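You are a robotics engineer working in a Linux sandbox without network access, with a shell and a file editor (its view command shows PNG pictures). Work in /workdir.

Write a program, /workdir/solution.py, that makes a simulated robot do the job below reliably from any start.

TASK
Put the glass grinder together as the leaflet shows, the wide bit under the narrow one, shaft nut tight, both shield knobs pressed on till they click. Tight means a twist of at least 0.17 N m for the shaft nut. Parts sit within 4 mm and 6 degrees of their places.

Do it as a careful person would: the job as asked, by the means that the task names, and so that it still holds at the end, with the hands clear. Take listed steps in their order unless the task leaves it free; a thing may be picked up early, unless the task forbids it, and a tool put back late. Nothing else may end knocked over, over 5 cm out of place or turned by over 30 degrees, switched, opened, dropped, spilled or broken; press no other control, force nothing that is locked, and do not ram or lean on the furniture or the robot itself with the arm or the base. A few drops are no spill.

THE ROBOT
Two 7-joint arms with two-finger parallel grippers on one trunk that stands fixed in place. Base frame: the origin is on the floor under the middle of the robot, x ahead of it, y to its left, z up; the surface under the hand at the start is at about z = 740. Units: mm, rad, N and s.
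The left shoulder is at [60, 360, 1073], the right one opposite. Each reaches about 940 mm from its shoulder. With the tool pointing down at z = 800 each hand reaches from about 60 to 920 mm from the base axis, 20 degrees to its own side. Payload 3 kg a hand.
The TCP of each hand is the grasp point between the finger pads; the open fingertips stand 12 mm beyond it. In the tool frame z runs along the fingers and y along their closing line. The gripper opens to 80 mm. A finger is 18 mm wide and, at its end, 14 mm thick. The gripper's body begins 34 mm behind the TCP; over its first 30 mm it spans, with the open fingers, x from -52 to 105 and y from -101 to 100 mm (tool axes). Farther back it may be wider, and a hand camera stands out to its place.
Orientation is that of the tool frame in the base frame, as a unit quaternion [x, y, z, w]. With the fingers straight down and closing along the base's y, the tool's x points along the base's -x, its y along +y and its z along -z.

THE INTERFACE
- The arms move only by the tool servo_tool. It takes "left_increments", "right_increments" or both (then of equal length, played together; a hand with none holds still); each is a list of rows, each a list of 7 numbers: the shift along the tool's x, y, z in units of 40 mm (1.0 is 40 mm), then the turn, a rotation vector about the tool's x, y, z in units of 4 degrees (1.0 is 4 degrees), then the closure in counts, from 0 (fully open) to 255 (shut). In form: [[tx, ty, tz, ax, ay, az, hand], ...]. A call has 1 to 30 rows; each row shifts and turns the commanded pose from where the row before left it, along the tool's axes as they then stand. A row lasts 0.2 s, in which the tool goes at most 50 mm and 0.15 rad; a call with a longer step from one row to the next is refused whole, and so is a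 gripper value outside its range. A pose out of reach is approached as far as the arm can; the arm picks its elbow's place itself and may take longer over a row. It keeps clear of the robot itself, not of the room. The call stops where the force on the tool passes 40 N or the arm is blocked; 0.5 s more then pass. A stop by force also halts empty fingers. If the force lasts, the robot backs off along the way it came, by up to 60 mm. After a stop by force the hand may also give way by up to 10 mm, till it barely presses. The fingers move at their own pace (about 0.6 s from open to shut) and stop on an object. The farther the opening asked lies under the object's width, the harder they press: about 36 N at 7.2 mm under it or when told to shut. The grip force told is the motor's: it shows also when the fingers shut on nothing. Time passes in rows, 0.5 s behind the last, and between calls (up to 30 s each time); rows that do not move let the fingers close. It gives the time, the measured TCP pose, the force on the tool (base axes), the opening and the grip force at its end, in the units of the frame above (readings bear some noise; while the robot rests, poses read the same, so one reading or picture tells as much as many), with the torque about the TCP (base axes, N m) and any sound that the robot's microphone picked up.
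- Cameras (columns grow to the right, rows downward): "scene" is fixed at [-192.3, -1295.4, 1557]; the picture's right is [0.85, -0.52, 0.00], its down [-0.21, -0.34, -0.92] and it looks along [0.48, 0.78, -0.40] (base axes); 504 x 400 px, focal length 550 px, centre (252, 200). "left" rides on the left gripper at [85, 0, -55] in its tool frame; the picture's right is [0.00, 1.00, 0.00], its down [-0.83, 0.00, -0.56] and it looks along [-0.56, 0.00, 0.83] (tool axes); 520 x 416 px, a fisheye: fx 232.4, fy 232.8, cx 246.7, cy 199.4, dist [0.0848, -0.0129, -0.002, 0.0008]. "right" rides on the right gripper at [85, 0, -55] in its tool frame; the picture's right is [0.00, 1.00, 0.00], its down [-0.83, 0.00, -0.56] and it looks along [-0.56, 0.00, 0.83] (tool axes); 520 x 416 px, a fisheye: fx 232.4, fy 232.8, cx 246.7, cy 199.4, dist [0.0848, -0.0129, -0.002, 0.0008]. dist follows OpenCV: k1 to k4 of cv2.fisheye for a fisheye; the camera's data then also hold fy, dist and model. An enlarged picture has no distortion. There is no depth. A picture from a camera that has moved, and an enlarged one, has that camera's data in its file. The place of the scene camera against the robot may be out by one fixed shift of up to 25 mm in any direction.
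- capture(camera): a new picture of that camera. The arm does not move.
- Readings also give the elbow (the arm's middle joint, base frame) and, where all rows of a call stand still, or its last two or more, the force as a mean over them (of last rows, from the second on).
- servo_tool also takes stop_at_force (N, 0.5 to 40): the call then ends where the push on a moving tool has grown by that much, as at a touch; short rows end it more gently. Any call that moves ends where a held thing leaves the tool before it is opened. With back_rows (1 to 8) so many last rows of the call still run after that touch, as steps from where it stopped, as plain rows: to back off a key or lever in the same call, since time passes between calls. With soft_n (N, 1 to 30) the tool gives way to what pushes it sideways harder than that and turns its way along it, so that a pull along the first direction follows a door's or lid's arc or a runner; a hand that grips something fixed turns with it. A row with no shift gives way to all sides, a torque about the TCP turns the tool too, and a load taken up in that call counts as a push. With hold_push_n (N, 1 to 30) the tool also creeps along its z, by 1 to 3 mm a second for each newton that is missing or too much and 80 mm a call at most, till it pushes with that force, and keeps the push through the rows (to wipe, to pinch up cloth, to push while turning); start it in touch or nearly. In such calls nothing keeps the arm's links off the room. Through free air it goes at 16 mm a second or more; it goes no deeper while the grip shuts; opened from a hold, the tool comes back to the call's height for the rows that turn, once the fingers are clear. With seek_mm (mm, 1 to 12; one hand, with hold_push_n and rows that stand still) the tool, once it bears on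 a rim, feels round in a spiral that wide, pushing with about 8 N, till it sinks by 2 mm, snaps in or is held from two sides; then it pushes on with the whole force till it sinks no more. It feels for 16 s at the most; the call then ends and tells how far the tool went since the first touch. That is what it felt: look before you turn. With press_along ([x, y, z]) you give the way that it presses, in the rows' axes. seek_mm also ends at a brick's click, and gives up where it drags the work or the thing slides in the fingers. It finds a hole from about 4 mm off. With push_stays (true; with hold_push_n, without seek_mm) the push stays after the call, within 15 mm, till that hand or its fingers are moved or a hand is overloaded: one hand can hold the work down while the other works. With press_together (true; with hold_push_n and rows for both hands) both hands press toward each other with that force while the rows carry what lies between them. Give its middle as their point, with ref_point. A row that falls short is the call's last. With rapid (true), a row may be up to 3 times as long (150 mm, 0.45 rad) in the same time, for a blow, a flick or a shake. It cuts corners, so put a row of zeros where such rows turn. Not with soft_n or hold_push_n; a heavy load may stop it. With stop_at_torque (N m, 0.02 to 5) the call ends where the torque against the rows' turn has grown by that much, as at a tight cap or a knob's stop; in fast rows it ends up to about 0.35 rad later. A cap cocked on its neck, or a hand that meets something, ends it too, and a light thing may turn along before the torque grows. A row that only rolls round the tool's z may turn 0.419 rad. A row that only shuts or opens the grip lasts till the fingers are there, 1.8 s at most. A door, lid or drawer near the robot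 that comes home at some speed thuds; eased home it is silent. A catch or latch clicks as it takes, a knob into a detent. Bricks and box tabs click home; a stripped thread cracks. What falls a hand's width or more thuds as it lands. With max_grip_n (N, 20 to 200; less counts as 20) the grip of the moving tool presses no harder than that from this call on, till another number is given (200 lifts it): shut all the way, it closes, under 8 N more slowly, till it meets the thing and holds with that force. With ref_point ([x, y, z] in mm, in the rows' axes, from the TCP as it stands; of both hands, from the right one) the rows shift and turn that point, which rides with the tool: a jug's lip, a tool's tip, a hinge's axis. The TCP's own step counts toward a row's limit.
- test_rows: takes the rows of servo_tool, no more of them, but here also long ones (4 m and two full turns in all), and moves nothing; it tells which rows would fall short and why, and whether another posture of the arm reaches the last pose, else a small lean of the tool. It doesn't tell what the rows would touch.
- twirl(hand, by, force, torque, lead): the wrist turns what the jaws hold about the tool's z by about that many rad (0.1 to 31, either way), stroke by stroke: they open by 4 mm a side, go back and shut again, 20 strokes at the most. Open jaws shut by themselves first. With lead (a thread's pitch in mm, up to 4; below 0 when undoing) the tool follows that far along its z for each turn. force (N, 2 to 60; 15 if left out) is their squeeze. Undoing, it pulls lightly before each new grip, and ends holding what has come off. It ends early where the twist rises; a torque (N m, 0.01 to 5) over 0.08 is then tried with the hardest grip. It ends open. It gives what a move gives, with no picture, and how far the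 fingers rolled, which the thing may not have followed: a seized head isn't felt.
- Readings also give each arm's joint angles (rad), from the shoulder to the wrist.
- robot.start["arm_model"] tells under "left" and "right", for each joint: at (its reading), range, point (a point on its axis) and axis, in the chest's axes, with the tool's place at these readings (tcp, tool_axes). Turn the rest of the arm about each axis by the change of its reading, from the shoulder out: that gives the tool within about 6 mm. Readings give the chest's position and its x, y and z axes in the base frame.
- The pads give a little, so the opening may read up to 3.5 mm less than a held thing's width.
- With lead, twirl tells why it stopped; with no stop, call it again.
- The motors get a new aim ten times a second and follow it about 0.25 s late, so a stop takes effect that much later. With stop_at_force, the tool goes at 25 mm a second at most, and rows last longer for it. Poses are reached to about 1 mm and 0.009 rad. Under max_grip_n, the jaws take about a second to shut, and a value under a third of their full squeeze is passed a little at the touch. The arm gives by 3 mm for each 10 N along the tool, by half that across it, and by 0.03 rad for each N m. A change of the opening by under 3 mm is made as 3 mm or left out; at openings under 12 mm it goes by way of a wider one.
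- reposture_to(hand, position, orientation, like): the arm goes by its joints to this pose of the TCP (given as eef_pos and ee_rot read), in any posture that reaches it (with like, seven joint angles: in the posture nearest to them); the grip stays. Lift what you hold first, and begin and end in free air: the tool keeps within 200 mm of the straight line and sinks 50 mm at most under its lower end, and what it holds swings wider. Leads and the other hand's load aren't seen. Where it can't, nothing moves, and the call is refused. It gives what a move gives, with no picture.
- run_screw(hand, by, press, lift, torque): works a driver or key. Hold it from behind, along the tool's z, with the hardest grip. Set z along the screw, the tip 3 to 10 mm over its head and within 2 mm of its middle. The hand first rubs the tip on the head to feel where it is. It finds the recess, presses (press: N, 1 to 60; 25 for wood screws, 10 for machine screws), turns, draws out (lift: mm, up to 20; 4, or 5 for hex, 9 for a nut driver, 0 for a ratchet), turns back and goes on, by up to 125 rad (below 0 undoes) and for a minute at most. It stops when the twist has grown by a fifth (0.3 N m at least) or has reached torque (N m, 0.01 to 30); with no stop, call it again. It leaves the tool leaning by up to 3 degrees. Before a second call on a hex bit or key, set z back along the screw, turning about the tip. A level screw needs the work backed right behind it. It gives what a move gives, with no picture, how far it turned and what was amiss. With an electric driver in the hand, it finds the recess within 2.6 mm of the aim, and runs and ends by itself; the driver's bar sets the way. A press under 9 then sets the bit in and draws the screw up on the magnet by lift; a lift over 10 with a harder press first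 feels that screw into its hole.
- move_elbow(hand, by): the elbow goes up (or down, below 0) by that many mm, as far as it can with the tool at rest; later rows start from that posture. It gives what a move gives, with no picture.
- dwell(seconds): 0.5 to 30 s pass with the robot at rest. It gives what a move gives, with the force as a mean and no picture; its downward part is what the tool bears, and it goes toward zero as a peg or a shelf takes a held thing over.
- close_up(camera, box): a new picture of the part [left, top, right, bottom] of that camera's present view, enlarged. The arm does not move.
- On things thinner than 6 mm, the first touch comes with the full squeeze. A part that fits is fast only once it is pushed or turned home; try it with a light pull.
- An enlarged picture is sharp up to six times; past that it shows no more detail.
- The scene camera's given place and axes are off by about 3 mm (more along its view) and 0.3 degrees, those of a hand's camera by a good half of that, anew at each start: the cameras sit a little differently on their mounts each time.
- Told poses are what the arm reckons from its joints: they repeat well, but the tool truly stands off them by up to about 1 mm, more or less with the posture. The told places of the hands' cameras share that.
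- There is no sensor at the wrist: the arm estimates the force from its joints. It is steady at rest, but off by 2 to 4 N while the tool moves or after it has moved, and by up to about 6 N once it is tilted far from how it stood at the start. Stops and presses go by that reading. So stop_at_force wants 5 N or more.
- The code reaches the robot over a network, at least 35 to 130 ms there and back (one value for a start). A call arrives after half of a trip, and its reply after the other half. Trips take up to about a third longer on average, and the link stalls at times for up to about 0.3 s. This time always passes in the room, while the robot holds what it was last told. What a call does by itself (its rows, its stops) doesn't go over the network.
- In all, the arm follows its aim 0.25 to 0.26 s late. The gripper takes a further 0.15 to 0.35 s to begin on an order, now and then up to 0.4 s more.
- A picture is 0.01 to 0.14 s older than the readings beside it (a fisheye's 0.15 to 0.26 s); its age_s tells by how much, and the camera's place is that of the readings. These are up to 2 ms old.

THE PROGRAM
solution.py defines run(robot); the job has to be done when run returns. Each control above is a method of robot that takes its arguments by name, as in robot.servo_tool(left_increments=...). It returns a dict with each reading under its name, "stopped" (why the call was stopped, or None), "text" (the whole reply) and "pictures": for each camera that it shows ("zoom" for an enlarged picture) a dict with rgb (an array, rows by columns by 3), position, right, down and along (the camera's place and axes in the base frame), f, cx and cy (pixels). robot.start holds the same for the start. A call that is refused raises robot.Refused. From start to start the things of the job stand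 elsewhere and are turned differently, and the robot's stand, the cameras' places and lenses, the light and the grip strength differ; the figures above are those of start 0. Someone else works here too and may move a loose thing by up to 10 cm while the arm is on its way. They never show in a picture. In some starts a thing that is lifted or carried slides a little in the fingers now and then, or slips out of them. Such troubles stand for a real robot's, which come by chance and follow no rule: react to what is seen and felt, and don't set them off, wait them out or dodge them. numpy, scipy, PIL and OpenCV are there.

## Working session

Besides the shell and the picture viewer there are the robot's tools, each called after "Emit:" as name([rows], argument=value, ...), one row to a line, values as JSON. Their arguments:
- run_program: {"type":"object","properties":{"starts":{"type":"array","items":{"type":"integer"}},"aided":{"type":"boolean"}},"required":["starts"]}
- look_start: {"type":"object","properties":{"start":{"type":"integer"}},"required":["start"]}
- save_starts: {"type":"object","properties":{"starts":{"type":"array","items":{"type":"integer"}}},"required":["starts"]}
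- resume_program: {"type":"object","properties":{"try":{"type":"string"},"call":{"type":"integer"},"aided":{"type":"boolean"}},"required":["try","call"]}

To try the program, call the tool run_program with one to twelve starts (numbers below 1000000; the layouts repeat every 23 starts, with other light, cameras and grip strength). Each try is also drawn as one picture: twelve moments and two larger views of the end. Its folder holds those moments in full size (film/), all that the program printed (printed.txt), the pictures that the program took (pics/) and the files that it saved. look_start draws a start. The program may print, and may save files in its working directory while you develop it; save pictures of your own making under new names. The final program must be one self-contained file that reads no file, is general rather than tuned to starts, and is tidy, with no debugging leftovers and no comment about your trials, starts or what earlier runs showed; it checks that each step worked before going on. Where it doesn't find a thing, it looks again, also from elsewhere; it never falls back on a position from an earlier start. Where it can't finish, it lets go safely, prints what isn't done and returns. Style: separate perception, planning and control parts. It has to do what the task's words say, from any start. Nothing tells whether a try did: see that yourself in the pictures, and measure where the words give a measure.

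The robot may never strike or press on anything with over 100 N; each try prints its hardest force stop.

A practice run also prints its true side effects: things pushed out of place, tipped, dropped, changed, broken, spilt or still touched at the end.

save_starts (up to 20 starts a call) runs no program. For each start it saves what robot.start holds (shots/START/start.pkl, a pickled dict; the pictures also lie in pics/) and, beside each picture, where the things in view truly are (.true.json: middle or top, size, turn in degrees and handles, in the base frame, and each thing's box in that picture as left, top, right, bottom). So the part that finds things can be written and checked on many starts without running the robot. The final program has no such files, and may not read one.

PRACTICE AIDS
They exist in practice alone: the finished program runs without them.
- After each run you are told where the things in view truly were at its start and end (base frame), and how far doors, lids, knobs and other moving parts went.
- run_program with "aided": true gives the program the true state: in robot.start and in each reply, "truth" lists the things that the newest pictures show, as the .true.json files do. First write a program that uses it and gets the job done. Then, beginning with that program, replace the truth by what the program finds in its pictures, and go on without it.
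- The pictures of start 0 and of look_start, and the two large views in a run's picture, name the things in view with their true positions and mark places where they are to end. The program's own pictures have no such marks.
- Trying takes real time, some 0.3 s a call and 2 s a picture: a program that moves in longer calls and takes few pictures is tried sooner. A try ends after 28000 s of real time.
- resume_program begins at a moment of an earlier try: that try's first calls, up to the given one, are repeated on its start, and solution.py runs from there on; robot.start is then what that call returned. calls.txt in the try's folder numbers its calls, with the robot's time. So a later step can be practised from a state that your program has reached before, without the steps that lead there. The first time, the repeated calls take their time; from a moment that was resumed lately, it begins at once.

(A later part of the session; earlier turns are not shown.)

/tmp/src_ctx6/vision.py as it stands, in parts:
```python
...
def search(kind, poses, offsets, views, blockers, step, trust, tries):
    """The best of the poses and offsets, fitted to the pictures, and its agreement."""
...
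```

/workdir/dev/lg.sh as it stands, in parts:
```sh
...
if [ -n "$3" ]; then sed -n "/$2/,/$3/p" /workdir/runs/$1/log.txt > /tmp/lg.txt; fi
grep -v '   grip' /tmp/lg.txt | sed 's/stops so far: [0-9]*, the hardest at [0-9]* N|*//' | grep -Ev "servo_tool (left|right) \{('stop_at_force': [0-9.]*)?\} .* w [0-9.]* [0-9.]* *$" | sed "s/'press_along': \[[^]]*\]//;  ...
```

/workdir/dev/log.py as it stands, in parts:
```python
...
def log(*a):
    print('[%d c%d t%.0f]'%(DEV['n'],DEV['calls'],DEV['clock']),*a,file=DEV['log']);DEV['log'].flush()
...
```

View /tmp/m.png

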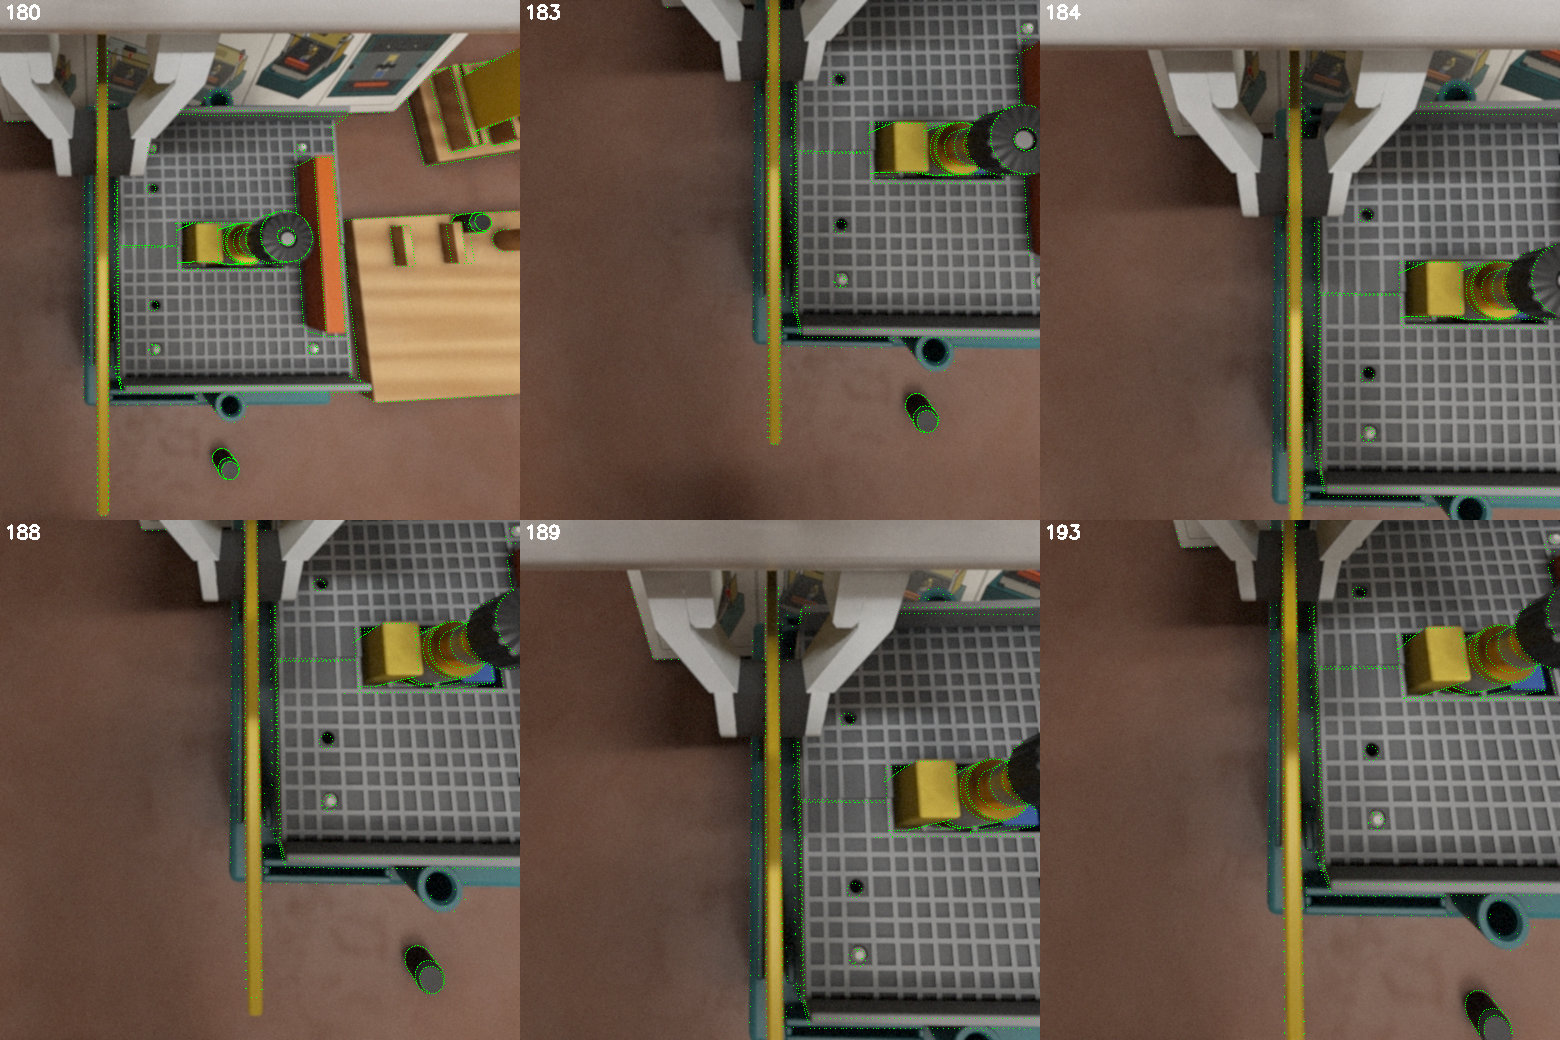

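```bash
cd /workdir/dev; cat > slips.py <<'E'
import re,sys,glob,numpy as np
for f in sorted(sum([glob.glob(f'/workdir/runs/{r}_*/log.txt') for r in sys.argv[1:]],[])):
    L=open(f).read().split('\n')
    for i,l in enumerate(L):
        m=re.search(r'held (.*) d\(tool\) \[(.*?)\] (?:err \[(.*?)\])?.* s ([-\d.]+)',l)
        if m:
            d=np.array(m[2].split(),float);e=np.array((m[3] or '0 0 0').split(),float)
            if (np.abs(d[:3]).max()>2 or np.abs(d[3:]).max()>3 or np.abs(e).max()>2.2 or float(m[4])<0.45) and 'shield' not in m[1][4:] and not('wide guard' in l and 'start12' in f): print(f.split('/')[-2],l.split(']')[0],m[1],d,e,m[4])
        if 'not in the fingers' in l or 'slipped' in l: print(f.split('/')[-2],L[i-2][:230],'|',L[i-1][:150],'|',l)
E
python3 slips.py 038
```

```text
038_start0 [73 c293 t488]    near shaft seal [665.1 184.5 845.9] yaw -0.9 tilt 0.2 err [ 0.1 -0.5  0.9] tr(yaw -23.0 tilt 3) d [-0.  -0.1  0.2 -0.   0.  -0. ] s 0.77 [72] | [73 c298 t500]    grip 22.3 0.3 | [73 c299 t501] MISHAP the shaft seal is not in the fingers
038_start12 [86 c369 t602]    grip 16.6 20.0 | [86 c371 t606]    grip 20.6 0.0 | [86 c372 t607] MISHAP the wick sponge is not in the fingers
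038_start12 [95 c416 t674 wick sponge [ -8.9  -0.3   5.5   0.8 -48.5   0.2] [-0.8 -7.8  4.1] 0.79
038_start12 [104 c463 t758]    grip 16.6 19.5 | [104 c465 t762]    grip 20.6 0.1 | [104 c466 t763] MISHAP the wick sponge is not in the fingers
038_start12 [146 c702 t1258]    servo_tool left {} [700.2, 576.9, 886.3] F [1.5, 0.5, -0.3] w 0.0 25.1 heard: thud|stopped in row 5 (left hand): the held thing left the tool; the commanded pose is now the measured one | [146 c703 t1260]    grip 0.0 25.3 | [146 c704 t1261] MISHAP the work grid is not in the fingers
038_start12 [152 c737 t1312]    servo_tool left {} [670.0, 592.5, 871.0] F [1.1, 1.0, 1.1] w 0.0 26.8 stopped in row 5 (left hand): the held thing left the tool; the commanded pose is now the measured one | [152 c738 t1313]    grip 0.0 26.7 | [152 c739 t1314] MISHAP the work grid is not in the fingers
038_start12 [156 c763 t1358]    servo_tool left {} [645.5, 601.9, 808.2] F [1.9, 0.5, 0.9] w 0.0 26.8 stopped in row 4 (left hand): the held thing left the tool; the commanded pose is now the measured one | [156 c764 t1359]    grip 0.0 26.6 | [156 c765 t1360] MISHAP the work grid is not in the fingers
038_start12 [168 c827 t1449 fence [-2.2 -0.6 -0.6  0.2 -0.2  0.7] [ 4.2  1.5 -0.4] 0.74
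038_start12 [171 c834 t1459 fence [-1.   0.5  3.4 -0.4  2.  -0.4] [ 7.5 -0.1 -2.6] 0.55
038_start12 [172 c838 t1464 fence [ 0.3  0.1  0.4 -0.1  0.5 -0.1] [ 6.7  0.6 -3.5] 0.66
038_start17 [79 c330 t514]    grip 22.1 0.2 | [79 c331 t516]    servo_tool left {} [681.3, 238.7, 937.9] F [2.3, 2.2, -1.2] w 33.2 0.1 stops so far: 1, the hardest at 40 N | [79 c331 t516] MISHAP the shaft seal is not in the fingers
038_start21 [87 c367 t565 filler block [-0.5 -0.   2.8 -0.1 -0.2 -0.6] [ 0.3  0.6 -0.3] 0.90
038_start21 [95 c426 t661 wick sponge [4.4 0.  1.4 0.1 1.2 0.1] [-0.2  0.4  0. ] 0.97
038_start21 [95 c427 t663]    servo_tool left {} [378.1, -9.0, 871.6] F [2.2, -0.7, 0.6] w 20.8 3.0 stops so far: 1, the hardest at 40 N|stopped in row 4 (left hand): the held thing left the tool; the commanded pose is now the measured one | [95 c428 t664]    grip 20.8 2.9 | [95 c428 t664] MISHAP the wick sponge has slipped
038_start21 [98 c436 t680 wick sponge [-0.1 -0.   2.6 -0.1 -0.6 -0.1] [-0.5  1.  -0.4] 0.96
038_start21 [165 c825 t1350 narrow guard [-0.3 -0.   0.2  0.1 -0.1 -0.1] [ 0.1  2.7 -2.4] 0.79
038_start21 [176 c909 t1469 shield post [ 2.   0.   5.8  0.1  0.2 -0. ] [ 0.2  0.1 -0.6] 0.79
038_start21 [183 c955 t1528]    grip 0.0 28.4 | [183 c956 t1530]    servo_tool left {} [648.4, 661.3, 904.9] F [0.6, -2.1, -0.8] w 21.1 0.1 stops so far: 1, the hardest at 40 N | [183 c956 t1530] MISHAP the eye shield is not in the fingers
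038_start4 [175 c956 t1639]    servo_tool left {} [558.5, 656.2, 804.4] F [0.7, 1.9, 0.5] w 0.0 33.8 stopped in row 4 (left hand): the held thing left the tool; the commanded pose is now the measured one | [175 c957 t1640]    grip 0.0 34.0 | [175 c958 t1641] MISHAP the eye shield is not in the fingers
```

```bash
cd /workdir/dev; s() { grep -E "^\[[0-9]+ c($2) " ../runs/038_start$1/log.txt | sed 's/stops so far: [0-9]*, the hardest at [0-9]* N|*//; s/; the commanded.*//' | grep -Ev "servo_tool.* w [0-9.]* [0-9.]* *$"| cut -c1-230; echo; }; s 12 "35[4-9]|36.|37[0-2]"; s 12 "44[89]|45.|46[0-6]"; s 12 "67[3-9]|68.|69.|70[0-4]|71[5-9]|72.|73.|75.|76.|77.|78."; s 4 "93.|94.|95."; s 21 "93.|94.|95."
```

```text
[85 c354 t576]    SEATED [1.1 0.3 2. ] s 0.97 TRUE off [ 0.  1. -0.] tilt 0 [84]
[85 c354 t576] ===== wick sponge state03_354.pkl cpu 40 real 495
[85 c354 t576] route wick sponge [508. -92. 761.] ('0.5', 'left', '[508. -92. 777.] yaw -37 lean 15', 'direct [681. 318. 851.] yaw 87 lean 15') 0.6s
[86 c360 t591]    near wick sponge [508.  -90.9 761.4] yaw 53.0 tilt 0.0 err [0.  1.1 0.4] tr(yaw -127.0 tilt 0) d [ 0.2  0.7  0.6 -0.1  0.   0.1] s 1.00 [85]
[86 c369 t602]    servo_tool left {} [508.5, -91.5, 778.4] F [0.0, 0.9, 1.5] w 16.6 20.0 stopped in row 1 (left hand): the held thing left the tool
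[86 c369 t602]    grip 16.6 20.0
[86 c371 t606]    grip 20.6 0.0
[86 c372 t607] MISHAP the wick sponge is not in the fingers

[103 c448 t729] examine wick sponge [682.7 334.7 829.5] yaw 176.5 tilt 115.3 err [-0.3  0.7 -0.5] tr(yaw 177.0 tilt 116) score 0.93 1.4s
[103 c448 t729] route wick sponge [683. 335. 829.] ('4.5', 'left', '[683. 344. 835.] yaw 87 lean 55', 'direct [682. 326. 840.] yaw -93 lean 60') 1.9s
[104 c453 t746]    near wick sponge [682.6 334.8 829.5] yaw 176.8 tilt 115.3 err [-0.4  0.8 -0.5] tr(yaw 177.0 tilt 116) d [-0.   0.1 -0.  -0.  -0.1  0.3] s 0.99 [103]
[104 c463 t758]    servo_tool left {} [683.2, 344.0, 834.9] F [1.9, 2.4, 2.4] w 16.6 19.5 stopped in row 1 (left hand): the held thing left the tool
[104 c463 t758]    grip 16.6 19.5
[104 c465 t762]    grip 20.6 0.1
[104 c466 t763] MISHAP the wick sponge is not in the fingers

[141 c673 t1203]    SEATED [0.4 0.6 0.6] s 0.79 TRUE off [ 0.  1. -0.] tilt 0 [140]
[141 c673 t1203] ===== work grid state08_673.pkl cpu 61 real 1178
[141 c673 t1203] route work grid [900. 582. 750.] ('22.2', 'left', '[864. 598. 764.] yaw -153 lean 21', 'drag [714. 586. 764.] yaw -153 lean 21') 0.3s
[142 c678 t1213]    near work grid [900.9 581.2 749.5] yaw -152.5 tilt 0.3 err [-0.1  0.2  1.5] tr(yaw -153.0 tilt 0) d [ 1.2 -0.5 -0.  -0.1  0.6  0.1] s 0.86 [141]
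[142 c680 t1218]    servo_tool left {'stop_at_force': 7.0} [863.4, 598.4, 759.3] F [-0.7, -0.5, 2.5] w 25.2 0.1 stopped in row 10 (left hand): the force on the tool changed by as much as was asked
[143 c684 t1227]    near work grid [753.2 570.4 749.5] yaw -152.7 tilt 0.3 err [0.2 0.4 1.5] tr(yaw -153.0 tilt 0) d [ 0.6  0.  -0.  -0.1  0.3 -0.2] s 0.89 [142]
[143 c684 t1227] route work grid [753. 570. 750.] ('1.8', 'left', '[702. 578. 763.] yaw 117 lean 15', 'direct [766. 260. 856.] yaw -93 lean 15') 0.9s
[144 c691 t1245]    near work grid [752.5 570.1 749.6] yaw -152.6 tilt 0.4 err [-0.5  0.1  1.6] tr(yaw -153.0 tilt 0) d [-0.7 -0.3  0.1 -0.1 -0.6  0.1] s 0.87 [143]
[144 c696 t1252]    grip 3.2 33.9
[144 c698 t1255]    grip 3.2 33.7
[146 c701 t1256]    held work grid d(tool) [-0.9  0.  -0.   0.1  0.4  0. ] err [-1.   0.6  1. ] tr(yaw -152.0 tilt 0) s 0.78 [144, 145] 0.1s
[146 c701 t1256] route work grid [752. 571. 796.] ('0.4', 'left', '[701. 577. 809.] yaw 117 lean 15', 'direct [766. 261. 856.] yaw -93 lean 15') 0.0s
[146 c702 t1258]    servo_tool left {} [700.2, 576.9, 886.3] F [1.5, 0.5, -0.3] w 0.0 25.1 heard: thud|stopped in row 5 (left hand): the held thing left the tool
[146 c703 t1260]    grip 0.0 25.3
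[146 c704 t1261] MISHAP the work grid is not in the fingers
[149 c715 t1279] examine work grid [723.  589.  749.3] yaw -150.5 tilt 1.0 err [-1.   1.   1.3] tr(yaw -151.0 tilt 0) score 0.76 2.0s
[149 c715 t1279] route work grid [723. 589. 749.] ('1.7', 'left', '[671. 594. 761.] yaw 119 lean 15', 'direct [766. 260. 856.] yaw -93 lean 15') 0.8s
[150 c721 t1293]    near work grid [723.  588.4 749.4] yaw -150.5 tilt 0.9 err [-1.   0.4  1.4] tr(yaw -151.0 tilt 0) d [ 0.  -0.6  0.1 -0.   0.1 -0. ] s 0.85 [149]
[150 c731 t1305]    grip 3.2 33.9
[150 c733 t1308]    grip 3.2 33.7
[152 c736 t1309]    held work grid d(tool) [ 0.3 -0.  -0.8  0.3  0.2  0.2] err [-0.7  0.8  0.9] tr(yaw -151.0 tilt 0) s 0.79 [150, 151] 0.1s
[152 c736 t1309] route work grid [722. 588. 797.] ('0.4', 'left', '[670. 593. 808.] yaw 120 lean 16', 'direct [766. 261. 855.] yaw -93 lean 15') 0.0s
[152 c737 t1312]    servo_tool left {} [670.0, 592.5, 871.0] F [1.1, 1.0, 1.1] w 0.0 26.8 stopped in row 5 (left hand): the held thing left the tool
[152 c738 t1313]    grip 0.0 26.7
[152 c739 t1314] MISHAP the work grid is not in the fingers
[155 c750 t1332] examine work grid [699.2 600.9 750.3] yaw -146.5 tilt 3.1 err [ 0.2  0.9 -0.7] tr(yaw -147.0 tilt 3) score 0.56 1.5s
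[155 c750 t1332] route work grid [699. 601. 750.] ('1.8', 'left', '[647. 602. 762.] yaw 123 lean 14', 'direct [766. 260. 856.] yaw -93 lean 15') 0.7s
[156 c756 t1348]    near work grid [698.6 599.8 751.6] yaw -147.3 tilt 3.4 err [-0.4 -0.2  0.6] tr(yaw -147.0 tilt 3) d [-0.6 -1.1  1.3 -0.3 -0.8 -0.8] s 0.84 [155]
[156 c761 t1355]    grip 3.2 34.3
[156 c763 t1358]    servo_tool left {} [645.5, 601.9, 808.2] F [1.9, 0.5, 0.9] w 0.0 26.8 stopped in row 4 (left hand): the held thing left the tool
[156 c764 t1359]    grip 0.0 26.6
[156 c765 t1360] MISHAP the work grid is not in the fingers
[158 c772 t1371] examine work grid [693.5 604.7 751.5] yaw -147.2 tilt 0.6 err [0.5 1.7 0.5] tr(yaw -147.0 tilt 3) score 0.62 0.3s
[158 c772 t1371] route work grid [694. 605. 751.] ('1.5', 'left', '[674. 556. 764.] yaw -57 lean 15', 'direct [769. 321. 856.] yaw 87 lean 15') 0.3s
[159 c776 t1377]    near work grid [693.  603.9 752.5] yaw -147.2 tilt 1.7 err [0.  0.9 1.5] tr(yaw -147.0 tilt 3) d [-0.5 -0.8  1.   0.9 -0.6  0.1] s 0.78 [158]
[159 c783 t1386]    grip 3.2 33.9
[159 c785 t1389]    grip 3.2 34.3
[161 c788 t1390]    held work grid d(tool) [-0.2  0.2  0.5 -0.3  0.  -0.4] err [-0.2  0.5  1.3] tr(yaw -147.0 tilt 2) s 0.73 [159, 160] 0.1s
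[161 c788 t1390] route work grid [693. 604. 798.] ('0.3', 'left', '[673. 556. 811.] yaw -57 lean 15', 'direct [769. 321. 856.] yaw 87 lean 15') 0.0s

[173 c935 t1608]    lowered, left -0.3
[174 c939 t1612]    SEATED [ 1.1 -1.2  0.2] s 0.81 TRUE off [0. 0. 0.] tilt 0 [173]
[174 c939 t1612] ===== eye shield state15_939.pkl cpu 89 real 1600
[174 c939 t1612] route eye shield [559. 656. 749.] ('0.4', 'left', '[559. 656. 757.] yaw -28 lean 0', 'direct [697. 195. 946.] yaw -94 lean 0') 0.7s
[175 c945 t1626]    near eye shield [558.1 655.8 750.5] yaw 152.1 tilt 0.2 err [ 0.1 -0.2  0.5] tr(yaw -28.0 tilt 0) d [-0.5 -0.2  1.7  0.2 -0.1 -0. ] s 0.97 [174]
[175 c954 t1636]    grip 11.5 44.0
[175 c956 t1639]    servo_tool left {} [558.5, 656.2, 804.4] F [0.7, 1.9, 0.5] w 0.0 33.8 stopped in row 4 (left hand): the held thing left the tool
[175 c957 t1640]    grip 0.0 34.0
[175 c958 t1641] MISHAP the eye shield is not in the fingers

[180 c931 t1495]    SEATED [ 0.5 -0.7  0.4] s 0.73 TRUE off [ 0. -1.  0.] tilt 0 [179]
[180 c931 t1495] ===== eye shield state15_931.pkl cpu 69 real 1506
[180 c931 t1495] route eye shield [649. 660. 750.] ('0.2', 'left', '[649. 660. 759.] yaw 15 lean 0', 'direct [660. 180. 945.] yaw -20 lean 0') 0.6s
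[181 c936 t1505]    near eye shield [648.3 660.2 750.4] yaw 14.8 tilt 0.2 err [-0.7  0.2  0.4] tr(yaw 15.0 tilt 0) d [-0.8  0.4  0.2 -0.1  0.   0. ] s 0.93 [180]
[181 c946 t1517]    grip 11.6 37.2
[181 c948 t1520]    grip 11.6 37.0
[183 c951 t1521]    held eye shield d(tool) [ 0.6  0.1  0.2 -0.2 -0.3  0.2] err [-0.   0.1  0.5] tr(yaw 15.0 tilt 0) s 0.94 [181, 182] 0.1s
[183 c951 t1521] route eye shield [648. 660. 796.] ('0.0', 'left', '[649. 660. 805.] yaw 15 lean 1', 'direct [660. 179. 945.] yaw -20 lean 1') 0.0s
[183 c951 t1521] NO PATH nopath951.pkl left [660.36 179.31 987.18] 0.2s
[183 c951 t1521] MISHAP the left arm finds no way
[183 c952 t1523] route eye shield [648. 661. 836.] ('0.0', 'left', '[648. 661. 845.] yaw 15 lean 1', 'direct [660. 179. 945.] yaw -20 lean 1') 0.0s
[183 c952 t1523] NO PATH nopath952.pkl left [660.36 179.31 987.19] 0.2s
[183 c952 t1523] MISHAP the left arm finds no way
[183 c953 t1526] route eye shield [648. 660. 877.] ('0.0', 'left', '[648. 660. 886.] yaw 15 lean 1', 'direct [660. 179. 945.] yaw -20 lean 1') 0.0s
[183 c953 t1526] NO PATH nopath953.pkl left [660.35 179.3  987.2 ] 0.2s
[183 c953 t1526] MISHAP the left arm finds no way
[183 c954 t1527]    servo_tool left {'stop_at_force': 30} [648.4, 661.3, 905.0] F [0.5, -2.1, -1.1] w 0.0 29.0 heard: thud|stopped in row 4 (left hand): the held thing left the tool
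[183 c955 t1528]    grip 0.0 28.4
[183 c956 t1530] MISHAP the eye shield is not in the fingers
[183 c956 t1530] route eye shield [648. 661. 896.] ('0.2', 'left', '[648. 661. 905.] yaw 15 lean 0', 'direct [660. 180. 945.] yaw -20 lean 0') 0.1s
[183 c956 t1530] NO PATH nopath956.pkl left [647.73 661.37 954.75] 0.2s
[183 c956 t1530] MISHAP the left arm finds no way
[183 c957 t1532] route eye shield [648. 661. 896.] ('0.3', 'left', '[631. 657. 905.] yaw 15 lean 0', 'direct [644. 185. 945.] yaw -20 lean 0') 0.2s
```

```bash
cd /workdir; cat src/plan.py
```

```text
from space import *

# ======================================================================
# PLANNING: grasps, and routes from where a part lies to its seat
# ======================================================================

PAD = np.array([(x, 0, z) for x in np.arange(-8.5, 9) for z in np.arange(-5.5, 12)])
PAD_WEIGHTS = np.clip((9 - np.maximum(abs(PAD[:, 0]), abs(PAD[:, 2] - 3))) / 2.5, 0, 1)
LEAST_ROOM = 1.2
HOVER = 4.0


@dataclass(eq=False)
class Grasp:
    """A pose of the hand in a part's frame."""
    kind: Kind
    pose: np.ndarray
    pinch: Pinch
    cost: float = 0.0

    @property
    def width(self):
        return self.pinch.width

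    @property
    def opening(self):
        return max(round(self.width + self.pinch.bulge) + 9, 13)

    def fits(self):
        """Does the hand, shut and open, touch the part with its pads alone?"""
        return all(clearance(hand_shape(opening), self.pose, self.kind.shape, SAME, 2.0) >= LEAST_ROOM
                   for opening in (round(self.width) + 4, self.opening))


@dataclass
class Stance:
    """An arm that holds a part somewhere, and how wide its fingers part there."""
    arm: object
    grasp: Grasp
    tool: np.ndarray
    cost: float
    opening: int

    @property
    def part(self):
        return self.tool @ inverse(self.grasp.pose)


@dataclass
class Route:
    """A pick, and what follows it: the part is placed, set down to rest, given to the other hand or dragged."""
    cost: float
    pick: Stance
    place: Stance = None
    rest: Stance = None
    give: Stance = None
    take: Stance = None
    drag: Stance = None


def way_out(tool):
    """The way along which open fingers come to a standing part and leave it: as steep as their pads allow."""
    closing = tool[:3, 1]
    return unit(Z - closing * closing[2]) if abs(closing[2]) < 0.7 else -tool[:3, 2]


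def pinch_grasps(kind, pinch):
    """The grasps on one pair of faces, priced by how much of the pads bears and how far off centre."""
    half, is_round = np.maximum(pinch.half, 0.5), pinch.half[0] == 0
    reaches, most_ticks = half + (5.5 if is_round else 4, 6), 6 if kind.can_be_set_down else 8
    ticks = [np.linspace(-reach, reach, 2 * min(math.ceil(reach / 1.5), most_ticks) + 1) for reach in reaches]
    places = np.array([(u, 0, v) for u, v in itertools.product(*ticks)])
    centre = carry(inverse(pinch.pose), kind.shape.centre)
    rows = []
    for angle in range(0, 360, 15):
        tool = turn(Y, angle) @ shift(0, 0, -3)
        touch = (places[:, None] + carry(tool, PAD))[..., ::2]
        weights = np.clip(half + 0.5 - abs(touch), 0, 1).prod(2) * PAD_WEIGHTS
        bearing = weights.sum(1)
        middles = (touch * weights[..., None]).sum(1) / (bearing[:, None] + 1e-9)
        rows += [(moved(tool, place), *row) for place, *row in zip(places, bearing, middles - centre[::2])]
    most = max(bearing for _, bearing, _ in rows)
    for tool, bearing, lever in rows:
        if bearing > 0.3 * most:
            aside = abs(tool[0, 3] + 3 * tool[0, 2]) / 8 if is_round else 0
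            cost = pinch.cost + 3 * (1 - bearing / most) ** 2 + (lever[0] / 55) ** 2 + abs(lever[1]) / 150 + aside
            yield Grasp(kind, pinch.pose @ tool, pinch, cost)
            yield Grasp(kind, pinch.pose @ tool @ ROUND_ABOUT, pinch, cost)


@functools.lru_cache(None)
def grasps_of(kind):
    """All grasps of a part that differ by more than its symmetries, the cheapest first."""
    found = {}
    for pinch in kind.pinches:
        for grasp in pinch_grasps(kind, pinch):
            twins = np.round((kind.symmetries @ grasp.pose)[:, :3].reshape(-1, 12) * 10 + 0.013).astype(int)
            found.setdefault(tuple(twins[np.lexsort(twins.T)[0]]), grasp)
    return sorted(found.values(), key=lambda grasp: grasp.cost)


class Station:
    """The ways in which an arm can hold a part that stands in one of some poses, worked out as needed.

    poses_for(pinch) gives those poses, and by how many degrees each is askew to how the part truly lies.
    """

    def __init__(self, arm, space, poses_for, grasps, among=True, least=LEAST_ROOM, shunned=(), part=None):
        self.arm, self.space, self.grasps, self.least, self.part = arm, space, grasps, least, part
        self.poses_for, self.costs, self.known = functools.lru_cache(None)(poses_for), {}, {}
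        self.bounds, among = np.full(len(grasps), np.inf), np.broadcast_to(among, len(grasps))
        for pinch in {grasp.pinch for grasp in grasps}:
            numbers = np.flatnonzero(among & [grasp.pinch is pinch for grasp in grasps])
            poses, skews = self.poses_for(pinch)
            for batch in np.array_split(numbers, len(numbers) * len(poses) // 30000 + 1) if len(numbers) else ():
                tools = poses[None] @ np.array([grasps[k].pose for k in batch])[:, None]
                costs = self._price(tools, hand_shape(grasps[batch[0]].opening), shunned) + (skews / 14) ** 2
                self.bounds[batch] = costs.min(1)
                self.costs.update((k, row.astype(np.float32)) for k, row in zip(batch, costs) if row.min() < np.inf)

    def _price(self, tools, hand, shunned):
        lowest = (tools[..., 2, :3] @ hand.corners.T).min(-1) + tools[..., 2, 3]
        costs = np.where(lowest > TABLE + self.least, reach_cost(self.arm, tools), np.inf)
        near = np.isfinite(costs)
        if near.sum() > 200:
            costs[near] += np.where(self.space.is_under(hand, tools[near]), 0, np.inf)
        for tool in shunned:
            alike = (tools[..., :3, :3] * tool[:3, :3]).sum((2, 3)) > 2.85
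            costs += 2.0 * (alike & (np.linalg.norm(tools[..., :3, 3] - tool[:3, 3], axis=2) < 15))
        return costs

    def best(self, k):
        """The cheapest stance for the k-th grasp, or None."""
        if k not in self.known:
            self.known[k] = self._work_out(k) if self.grasps[k].fits else None
        return self.known[k]

    def _work_out(self, k):
        grasp, (poses, skews), best = self.grasps[k], self.poses_for(self.grasps[k].pinch), None
        near = np.argsort(self.costs[k])[:min(16, np.isfinite(self.costs[k]).sum())]
        openings = np.minimum(grasp.opening + np.round(0.45 * skews).astype(int), 80)
        stances = [Stance(self.arm, grasp, poses[s] @ grasp.pose, self.costs[k][s], openings[s]) for s in near]
        if len(stances) < 5:
            stances = [each for each in stances if self.space.room(hand_shape(each.opening), each.tool, 2.0) >= self.least]
        if not stances:
            return None
        postures, spare = self.arm.kinematics.solve([stance.tool for stance in stances])
        costs = [stance.cost for stance in stances] + joint_cost(spare) + 0.1 * abs(postures[:, 6] - self.arm.joints[6])
        for s in np.argsort(costs):
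            if costs[s] < (best.cost - 0.1 if best else np.inf) and self.space.link_room(self.arm, postures[s]) > 5:
                stances[s].cost = float(costs[s] + self._squeeze(stances[s]))
                best = stances[s] if stances[s].cost < (best.cost if best else np.inf) else best
        return best

    def _squeeze(self, stance):
        """A price for how narrowly the hand gets to a stance and shuts there; infinite if it does not."""
        grasp, tool, hand, least = stance.grasp, stance.tool, hand_shape(stance.opening), self.least
        room = self.space.room(hand, tool, 7.0, least)
        if room < least or self.part and clearance(hand, tool, *self.part, 3.0) < 2.0:
            return np.inf
        above = 14.0
        for rise in (50, 30, 12):
            above = above if above < least else self.space.room(hand, withdrawn(self.arm, tool, way_out(tool) * rise), above, least)
        if above < least or self.space.room(hand_shape(round(grasp.width) - 3 * grasp.kind.is_soft), tool, 1.0) < least - 1.2:
            return np.inf
        return (1 - room / 7) ** 2 + 2 * (1 - above / 14) ** 2


def exactly(poses):
    """For a station: the same poses whatever the pinch, and none of them askew."""
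    return lambda pinch: (poses, np.zeros(len(poses)))


def roughly(thing):
    """For a station: the poses into which the closing fingers can swing or tip a thing."""
    def poses_for(pinch):
        pairs = list(itertools.product((0, -8, 8, -16, 16, -26, 26), repeat=2))
        pairs = [pair for pair in pairs if length(pair) < (28 if thing.kind.can_be_set_down else 17)]
        true = thing.pose @ thing.kind.symmetries
        poses = true[:, None] @ np.array([pinch.about(turn(X, a) @ turn(Z, b)) for a, b in pairs])
        tips = abs((poses - true[:, None])[..., 2, :3] @ pinch.pose[:3, 1])
        return poses[tips < 0.3], np.tile([length(pair) for pair in pairs], (len(true), 1))[tips < 0.3]
    return poses_for


def dropping(kind, lie, spot):
    """For a station: the poses at a spot out of which a thing, let go, settles between the fingers in a given way."""
    def poses_for(pinch):
        poses, skews = [], []
        for twin in kind.symmetries[::len(kind.symmetries) // len(kind.twins) // 2 if kind.is_round else 1]:
            level = carry(lie @ twin, kind.shape.corners) @ np.array([np.cross(Z, (lie @ twin @ pinch.pose)[:3, 1]), Z]).T
            steady = math.degrees(math.atan2(*np.ptp(level, axis=0))) / 2
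            for tilt, yaw in itertools.product((0, -steady / 2, steady / 2, -steady, steady), range(0, 360, 20)):
                poses.append(kind.resting(turn(Z, yaw) @ lie @ twin @ pinch.about(turn(Y, tilt)), *spot))
                skews.append(16 * abs(tilt) / (steady + 1e-9))
        return np.array(poses), np.array(skews)
    return poses_for


class Held:
    """Stands in for a station where the part is in a hand already."""

    def __init__(self, arm):
        self.arm, self.bounds = arm, np.zeros(1)
        self.grasps = [Grasp(arm.load.kind, inverse(arm.hold), arm.grasp.pinch)]
        self.grasps[0].fits = True

    def best(self, k):
        return Stance(self.arm, self.grasps[k], self.arm.pose, 0.0, self.grasps[k].opening)


def best_carry(start, end, limit=np.inf):
    """The cheapest grasp that serves at two stations: its cost and both stances, or None."""
    own = np.array([grasp.cost for grasp in start.grasps])
    bounds, best, found = own + start.bounds + end.bounds, None, 0
    for k in np.argsort(bounds):
        if bounds[k] >= limit or found == 25:
            break
        place = end.best(k)
        pick = place and own[k] + place.cost + start.bounds[k] < limit and start.best(k)
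        if pick:
            found += 1
            if own[k] + pick.cost + place.cost < limit:
                limit = own[k] + pick.cost + place.cost
                best = (limit, pick, place)
    return best


def best_pick(station, limit=np.inf):
    """The cheapest stance at a station, or None."""
    found = best_carry(station, station, 2 * limit)
    return found and found[1]


def spread_out(station):
    """A station's cheapest stances, one for each turn and neighbourhood of the grasp."""
    chosen, costs = {}, [grasp.cost for grasp in station.grasps] + station.bounds
    for k in np.argsort(costs)[:np.isfinite(costs).sum()]:
        pose = station.grasps[k].pose
        key = (*np.round(pose[:3, :3].ravel(), 2), *np.round((pose[:3, 3] + 3 * pose[:3, 2]) / 11))
        if len(chosen) < 250 and key not in chosen and station.best(k):
            chosen[key] = station.best(k)
    return list(chosen.values())


def find_meeting(giver, taker, giving, taking, space):
    """Where two hands can both hold a part, given their grasps: the cost and the part's pose, or None."""
    wrists = [carry(grasp.pose, (0, 0, -200)) for grasp in (giving, taking)]
    middle = (giving.pose[:3, 3] + taking.pose[:3, 3]) / 2
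    across = unit(wrists[0] - wrists[1]) * giver.side
    ahead = unit(np.cross(across, np.cross(middle - sum(wrists) / 2, across)))
    own = inverse(frame(np.stack([np.cross(across, ahead), across, ahead], 1), middle))
    parts = np.array([shift(x, 0, z) @ turn(Z, yaw) @ turn(Y, 180 - pitch) @ own for (x, z), yaw, pitch
                      in itertools.product(((500, 980), (600, 1060)), (0, -25, 25), (-15, 10, 35, 60))])
    costs, postures = np.zeros(len(parts)), []
    for arm, grasp in ((giver, giving), (taker, taking)):
        joints, spare = arm.kinematics.solve(parts @ grasp.pose)
        costs += joint_cost(spare - 0.1) + 0.2 * reach_cost(arm, parts @ grasp.pose)
        postures.append(joints)
    for k in np.argsort(costs)[:np.isfinite(costs).sum()]:
        hands = [(hand_shape(grasp.opening), parts[k] @ grasp.pose) for grasp in (giving, taking)]
        other = Space(arm_bodies(giver, hands[0][1], postures[0][k], giving.opening))
        if (all(space.room(*body, 30) >= 30 for body in (*hands, (giving.kind.shape, parts[k])))
                and other.link_room(taker, postures[1][k]) > 25):
            return costs[k], parts[k]
    return None


def hands_are_apart(giving, taking):
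    """Can one hand come to a part, and the other leave it, along their fingers?"""
    return all(clearance(hand_shape(giving.opening), giving.pose @ shift(0, 0, -a),
                         hand_shape(taking.opening), taking.pose @ shift(0, 0, -b), 9.0) > 8.0
               for a, b in ((0, 0), (0, 25), (25, 0), (0, 60), (60, 0)))


def best_handover(start, end, space):
    """The cheapest route on which one hand picks a part and the other takes it from there, or None."""
    picks = spread_out(start)
    places = picks and spread_out(end)
    if not places:
        return None
    twins = start.grasps[0].kind.symmetries
    giving = np.array([stance.grasp.pose for stance in picks])[:, None, None]
    taking = (twins[None] @ np.array([stance.grasp.pose for stance in places])[:, None])[None]
    own = [np.array([stance.grasp.cost + stance.cost for stance in stances]) for stances in (picks, places)]
    apart = [np.linalg.norm((giving @ (0, 0, depth, 1) - taking @ (0, 0, depth, 1)), axis=-1) for depth in (3, -50, -200)]
    costs = own[0][:, None, None] + own[1][:, None] + 2 * np.maximum(0, 1 - apart[2] / 330)
    costs = np.where((apart[0] > 27) & (apart[1] > 75) & (apart[2] > 250), costs, np.inf)
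    for flat_index in np.argsort(costs, axis=None)[:min(6000, np.isfinite(costs).sum())]:
        i, j, s = np.unravel_index(flat_index, costs.shape)
        first, second = picks[i].grasp, replace(places[j].grasp, pose=taking[0, j, s])
        meeting = hands_are_apart(first, second) and find_meeting(start.arm, end.arm, first, second, space)
        if meeting:
            give, take = (Stance(arm, grasp, meeting[1] @ grasp.pose, 0.0, grasp.opening)
                          for arm, grasp in ((start.arm, first), (end.arm, second)))
            return Route(costs[i, j, s] + meeting[0] + 2.0, picks[i], give=give, take=take)
    return None


def find_free_spot(arms, space):
    """A bare place on the table that both hands reach."""
    spots = np.array([(x, y, TABLE + 8) for x in range(380, 720, 15) for y in range(-220, 221, 15)], float)
    space = space.above_table()
    room = np.min([space.distance(spots + Z * rise, 160.0) - rise / 3 for rise in (0, 60, 120)], axis=0)
    far = np.max([np.linalg.norm(spots[:, :2] - arm.kinematics.shoulder[:2], axis=1) for arm in arms], axis=0)
    return spots[np.argmax(np.minimum(room, 110) - np.maximum(far - 700, 0) - far / 20)] - Z * 8


def seat_station(arm, space, step, seat, grasps, among=True, least=LEAST_ROOM):
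    if step.screwed:
        among = among & np.array([abs(grasp.pose[2, 2]) > 0.995 and length(grasp.pose[:2, 3]) < 2 for grasp in grasps])
    return Station(arm, space, exactly(seat @ step.kind.symmetries), grasps, among, least)


def plan_regrip(arms, step, seat, space):
    """The stance in which a hand can hold a part all the way down to its seat, or None."""
    for least, arm in itertools.product((LEAST_ROOM, 0.0), arms):
        stance = best_pick(seat_station(arm, space, step, seat, grasps_of(step.kind), least=least))
        if stance:
            return stance
    return None


@functools.lru_cache(None)
def touches_of(kind):
    """Poses in which the parted fingertips hover over a flat thing, priced by how far off its middle."""
    low, high = kind.shape.boxes[0]
    pinch, touches = Pinch(SAME, 16, (0, 0)), []
    places = itertools.product(*np.linspace(low + 12, high - 12, 5).T[:2], [high[2] + HOVER])
    for place, yaw, lean in itertools.product(places, range(0, 360, 15), (0, -20, -35, -46)):
        tool = tool_pose(place, yaw, lean) @ shift(9, 0, -12)
        tips = carry(tool, [(-9, 24 * side, 12) for side in SIDES])[:, :2]
        if (tips > low[:2]).all() and (tips < high[:2]).all():
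            touches.append(Grasp(kind, tool, pinch, length(place[:2] - kind.shape.centre[:2]) / 60))
    return touches


def best_drag(arms, thing, space):
    """The cheapest route on which a hand's fingertips draw a flat thing nearer, or None."""
    arm = min(arms, key=lambda arm: length(arm.kinematics.shoulder - thing.centre))
    home, shape = unit((arm.kinematics.shoulder - thing.centre) * (1, 1, 0)), thing.kind.shape
    space = space.above_table()
    least, ends = min(8.0, space.room(shape, thing.pose, 8.0) - 1), []
    for swing in range(-50, 51, 10):
        poses = (moved(thing.pose, carry(turn(Z, swing), home) * far) for far in range(10, 151, 10))
        ends += list(itertools.takewhile(lambda pose: space.room(shape, pose, 8.0) >= least, poses))[2:]
    if not ends:
        return None
    end = min(ends, key=lambda pose: length(pose[:3, 3] - arm.kinematics.shoulder))
    found = best_carry(*(Station(arm, space, exactly(pose[None]), touches_of(thing.kind)) for pose in (thing.pose, end)))
    return found and Route(found[0] + 20, found[1], drag=found[2])


def best_rest(start, thing, space, spot, limit):
    """The cheapest route that sets a thing down at a spot, more upright than it was or else nearer; or None."""
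    kind, best = thing.kind, None
    tilt = min(angle_between((thing.pose @ twin)[:3, 2], Z) for twin in kind.twins)
    most = tilt + (-20 if length((thing.centre - spot)[:2]) < 60 else 20)
    for lie in kind.lies:
        its_tilt = min(angle_between((lie @ twin)[:3, 2], Z) for twin in kind.twins)
        detour = 2.0 + its_tilt / 15
        if (its_tilt < most or start.arm.load) and detour + start.bounds.min() < limit:
            end = Station(start.arm, space, dropping(kind, lie, spot), start.grasps, start.bounds < np.inf)
            found = best_carry(start, end, limit - detour)
            if found:
                limit = found[0] + detour
                best = Route(limit, found[1], rest=found[2])
    return best


def best_route(arms, starts, thing, step, seat, space, spot):
    """The cheapest route from some stations to a thing's seat or toward it, or None; without a step, to the spot."""
    kind, best = thing.kind, Route(np.inf, None)
    is_held = starts[0].arm.load is thing
    for start in starts if step else ():
        end = seat_station(start.arm, space, step, seat, start.grasps, start.bounds < np.inf, -0.5 if is_held else LEAST_ROOM)
        found = best_carry(start, end, best.cost)
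        best = Route(found[0], found[1], place=found[2]) if found else best
    for start in starts if best.cost >= (np.inf if is_held else 6.0) else ():
        if kind.can_be_set_down:
            best = best_rest(start, thing, space, spot, best.cost) or best
        elif step and (is_held or not kind.bears):
            route = best_handover(start, seat_station(arms[start.arm is arms[0]], space, step, seat, grasps_of(kind)), space)
            best = route if route and route.cost < best.cost else best
    return best if best.pick else None


def standing(arms, thing, space, shunned=()):
    """Each arm's station for a thing just as it stands."""
    return [Station(arm, space, exactly(thing.pose @ thing.kind.symmetries), grasps_of(thing.kind), shunned=shunned)
            for arm in arms]


def askew(arm, thing, space, among=True, shunned=()):
    """The station for a thing that the fingers may swing or tip a little as they shut."""
    return Station(arm, space, roughly(thing), grasps_of(thing.kind), among, shunned=shunned, part=thing.body)


def plan_route(arms, thing, step, seat, space, spot, shunned):
    """How to bring a thing, held or not, to its seat or nearer to it; None if no hand can do that."""
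    held = [Held(arm) for arm in arms if arm.load is thing]
    route = best_route(arms, held or standing(arms, thing, space, shunned), thing, step, seat, space, spot)
    if held or route and route.pick.cost < 4:
        return route
    if thing.kind.bears:
        return route or best_drag(arms, thing, space)
    starts = [askew(arm, thing, space, shunned=shunned) for arm in arms]
    return best_route(arms, starts, thing, step, seat, space, spot) or route


def displaced(things, way):
    return [(thing.kind.shape, moved(thing.pose, way)) for thing in things]


def plan_slide(arms, group, handle, way, bodies):
    """The stance in which a hand can take a group of things by one of them and slide it some way, or None."""
    rest = [thing for thing in group if thing is not handle]
    starts, ends = (standing(arms, Thing(handle.kind, moved(handle.pose, offset)), Space(bodies + displaced(rest, offset)))
                    for offset in (0 * way, way))
    found = [found for pair in zip(starts, ends) if (found := best_carry(*pair))]
    for _, stance, _ in sorted(found, key=lambda found: found[0]):
        hand, space = hand_shape(stance.opening), Space(bodies)
        if all(space.room(hand, tool, 3.0) >= 3 for tool in straight(stance.tool, moved(stance.tool, way), 15.0)):
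            return stance
    return None


def plan_room(arms, thing, groups, scene):
    """The least slide of a neighbouring group after which a hand can pick a thing, or None.

    The groups come with their handles and the directions in which they can go. It returns the group, its handle,
    the way, and the small things that have to be taken out of that way first.
    """
    small, options = [other for other in scene.things if other.kind.can_be_set_down and other is not thing], []
    for group, handle, directions in groups:
        firm = Space(scene.fixtures + scene.bodies(*small, *group)).above_table()
        least = min(firm.room(*member.body, 6.0) for member in group) - 1
        for direction in directions if clearance(*thing.body, *group[0].body, 150.0) < 150 else ():
            in_the_way = set()
            for far in range(15, 226, 15):
                there = Space(displaced(group, direction * far))
                if min(firm.room(*body, 6.0) for body in there.bodies) < least:
                    break
                in_the_way |= {other for other in small if other not in group and there.room(*other.body, 3.0) < 3}
                options += [(far + 80 * len(in_the_way), group, handle, direction * far, list(in_the_way))] * (far >= 30)
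    likely = [askew(arm, thing, Space(scene.fixtures)).bounds + [grasp.cost for grasp in grasps_of(thing.kind)] < 5 for arm in arms]
    for _, group, handle, way, in_the_way in sorted(options, key=lambda option: option[0]):
        bodies = scene.fixtures + scene.bodies(thing, *group, *in_the_way)
        space = Space(bodies + displaced(group, way - 12 * unit(way)))
        can_pick = any(best_pick(askew(arm, thing, space, among), 6.5) for arm, among in zip(arms, likely))
        if can_pick and plan_slide(arms, group, handle, way, bodies):
            return group, handle, way, in_the_way
    return None
```

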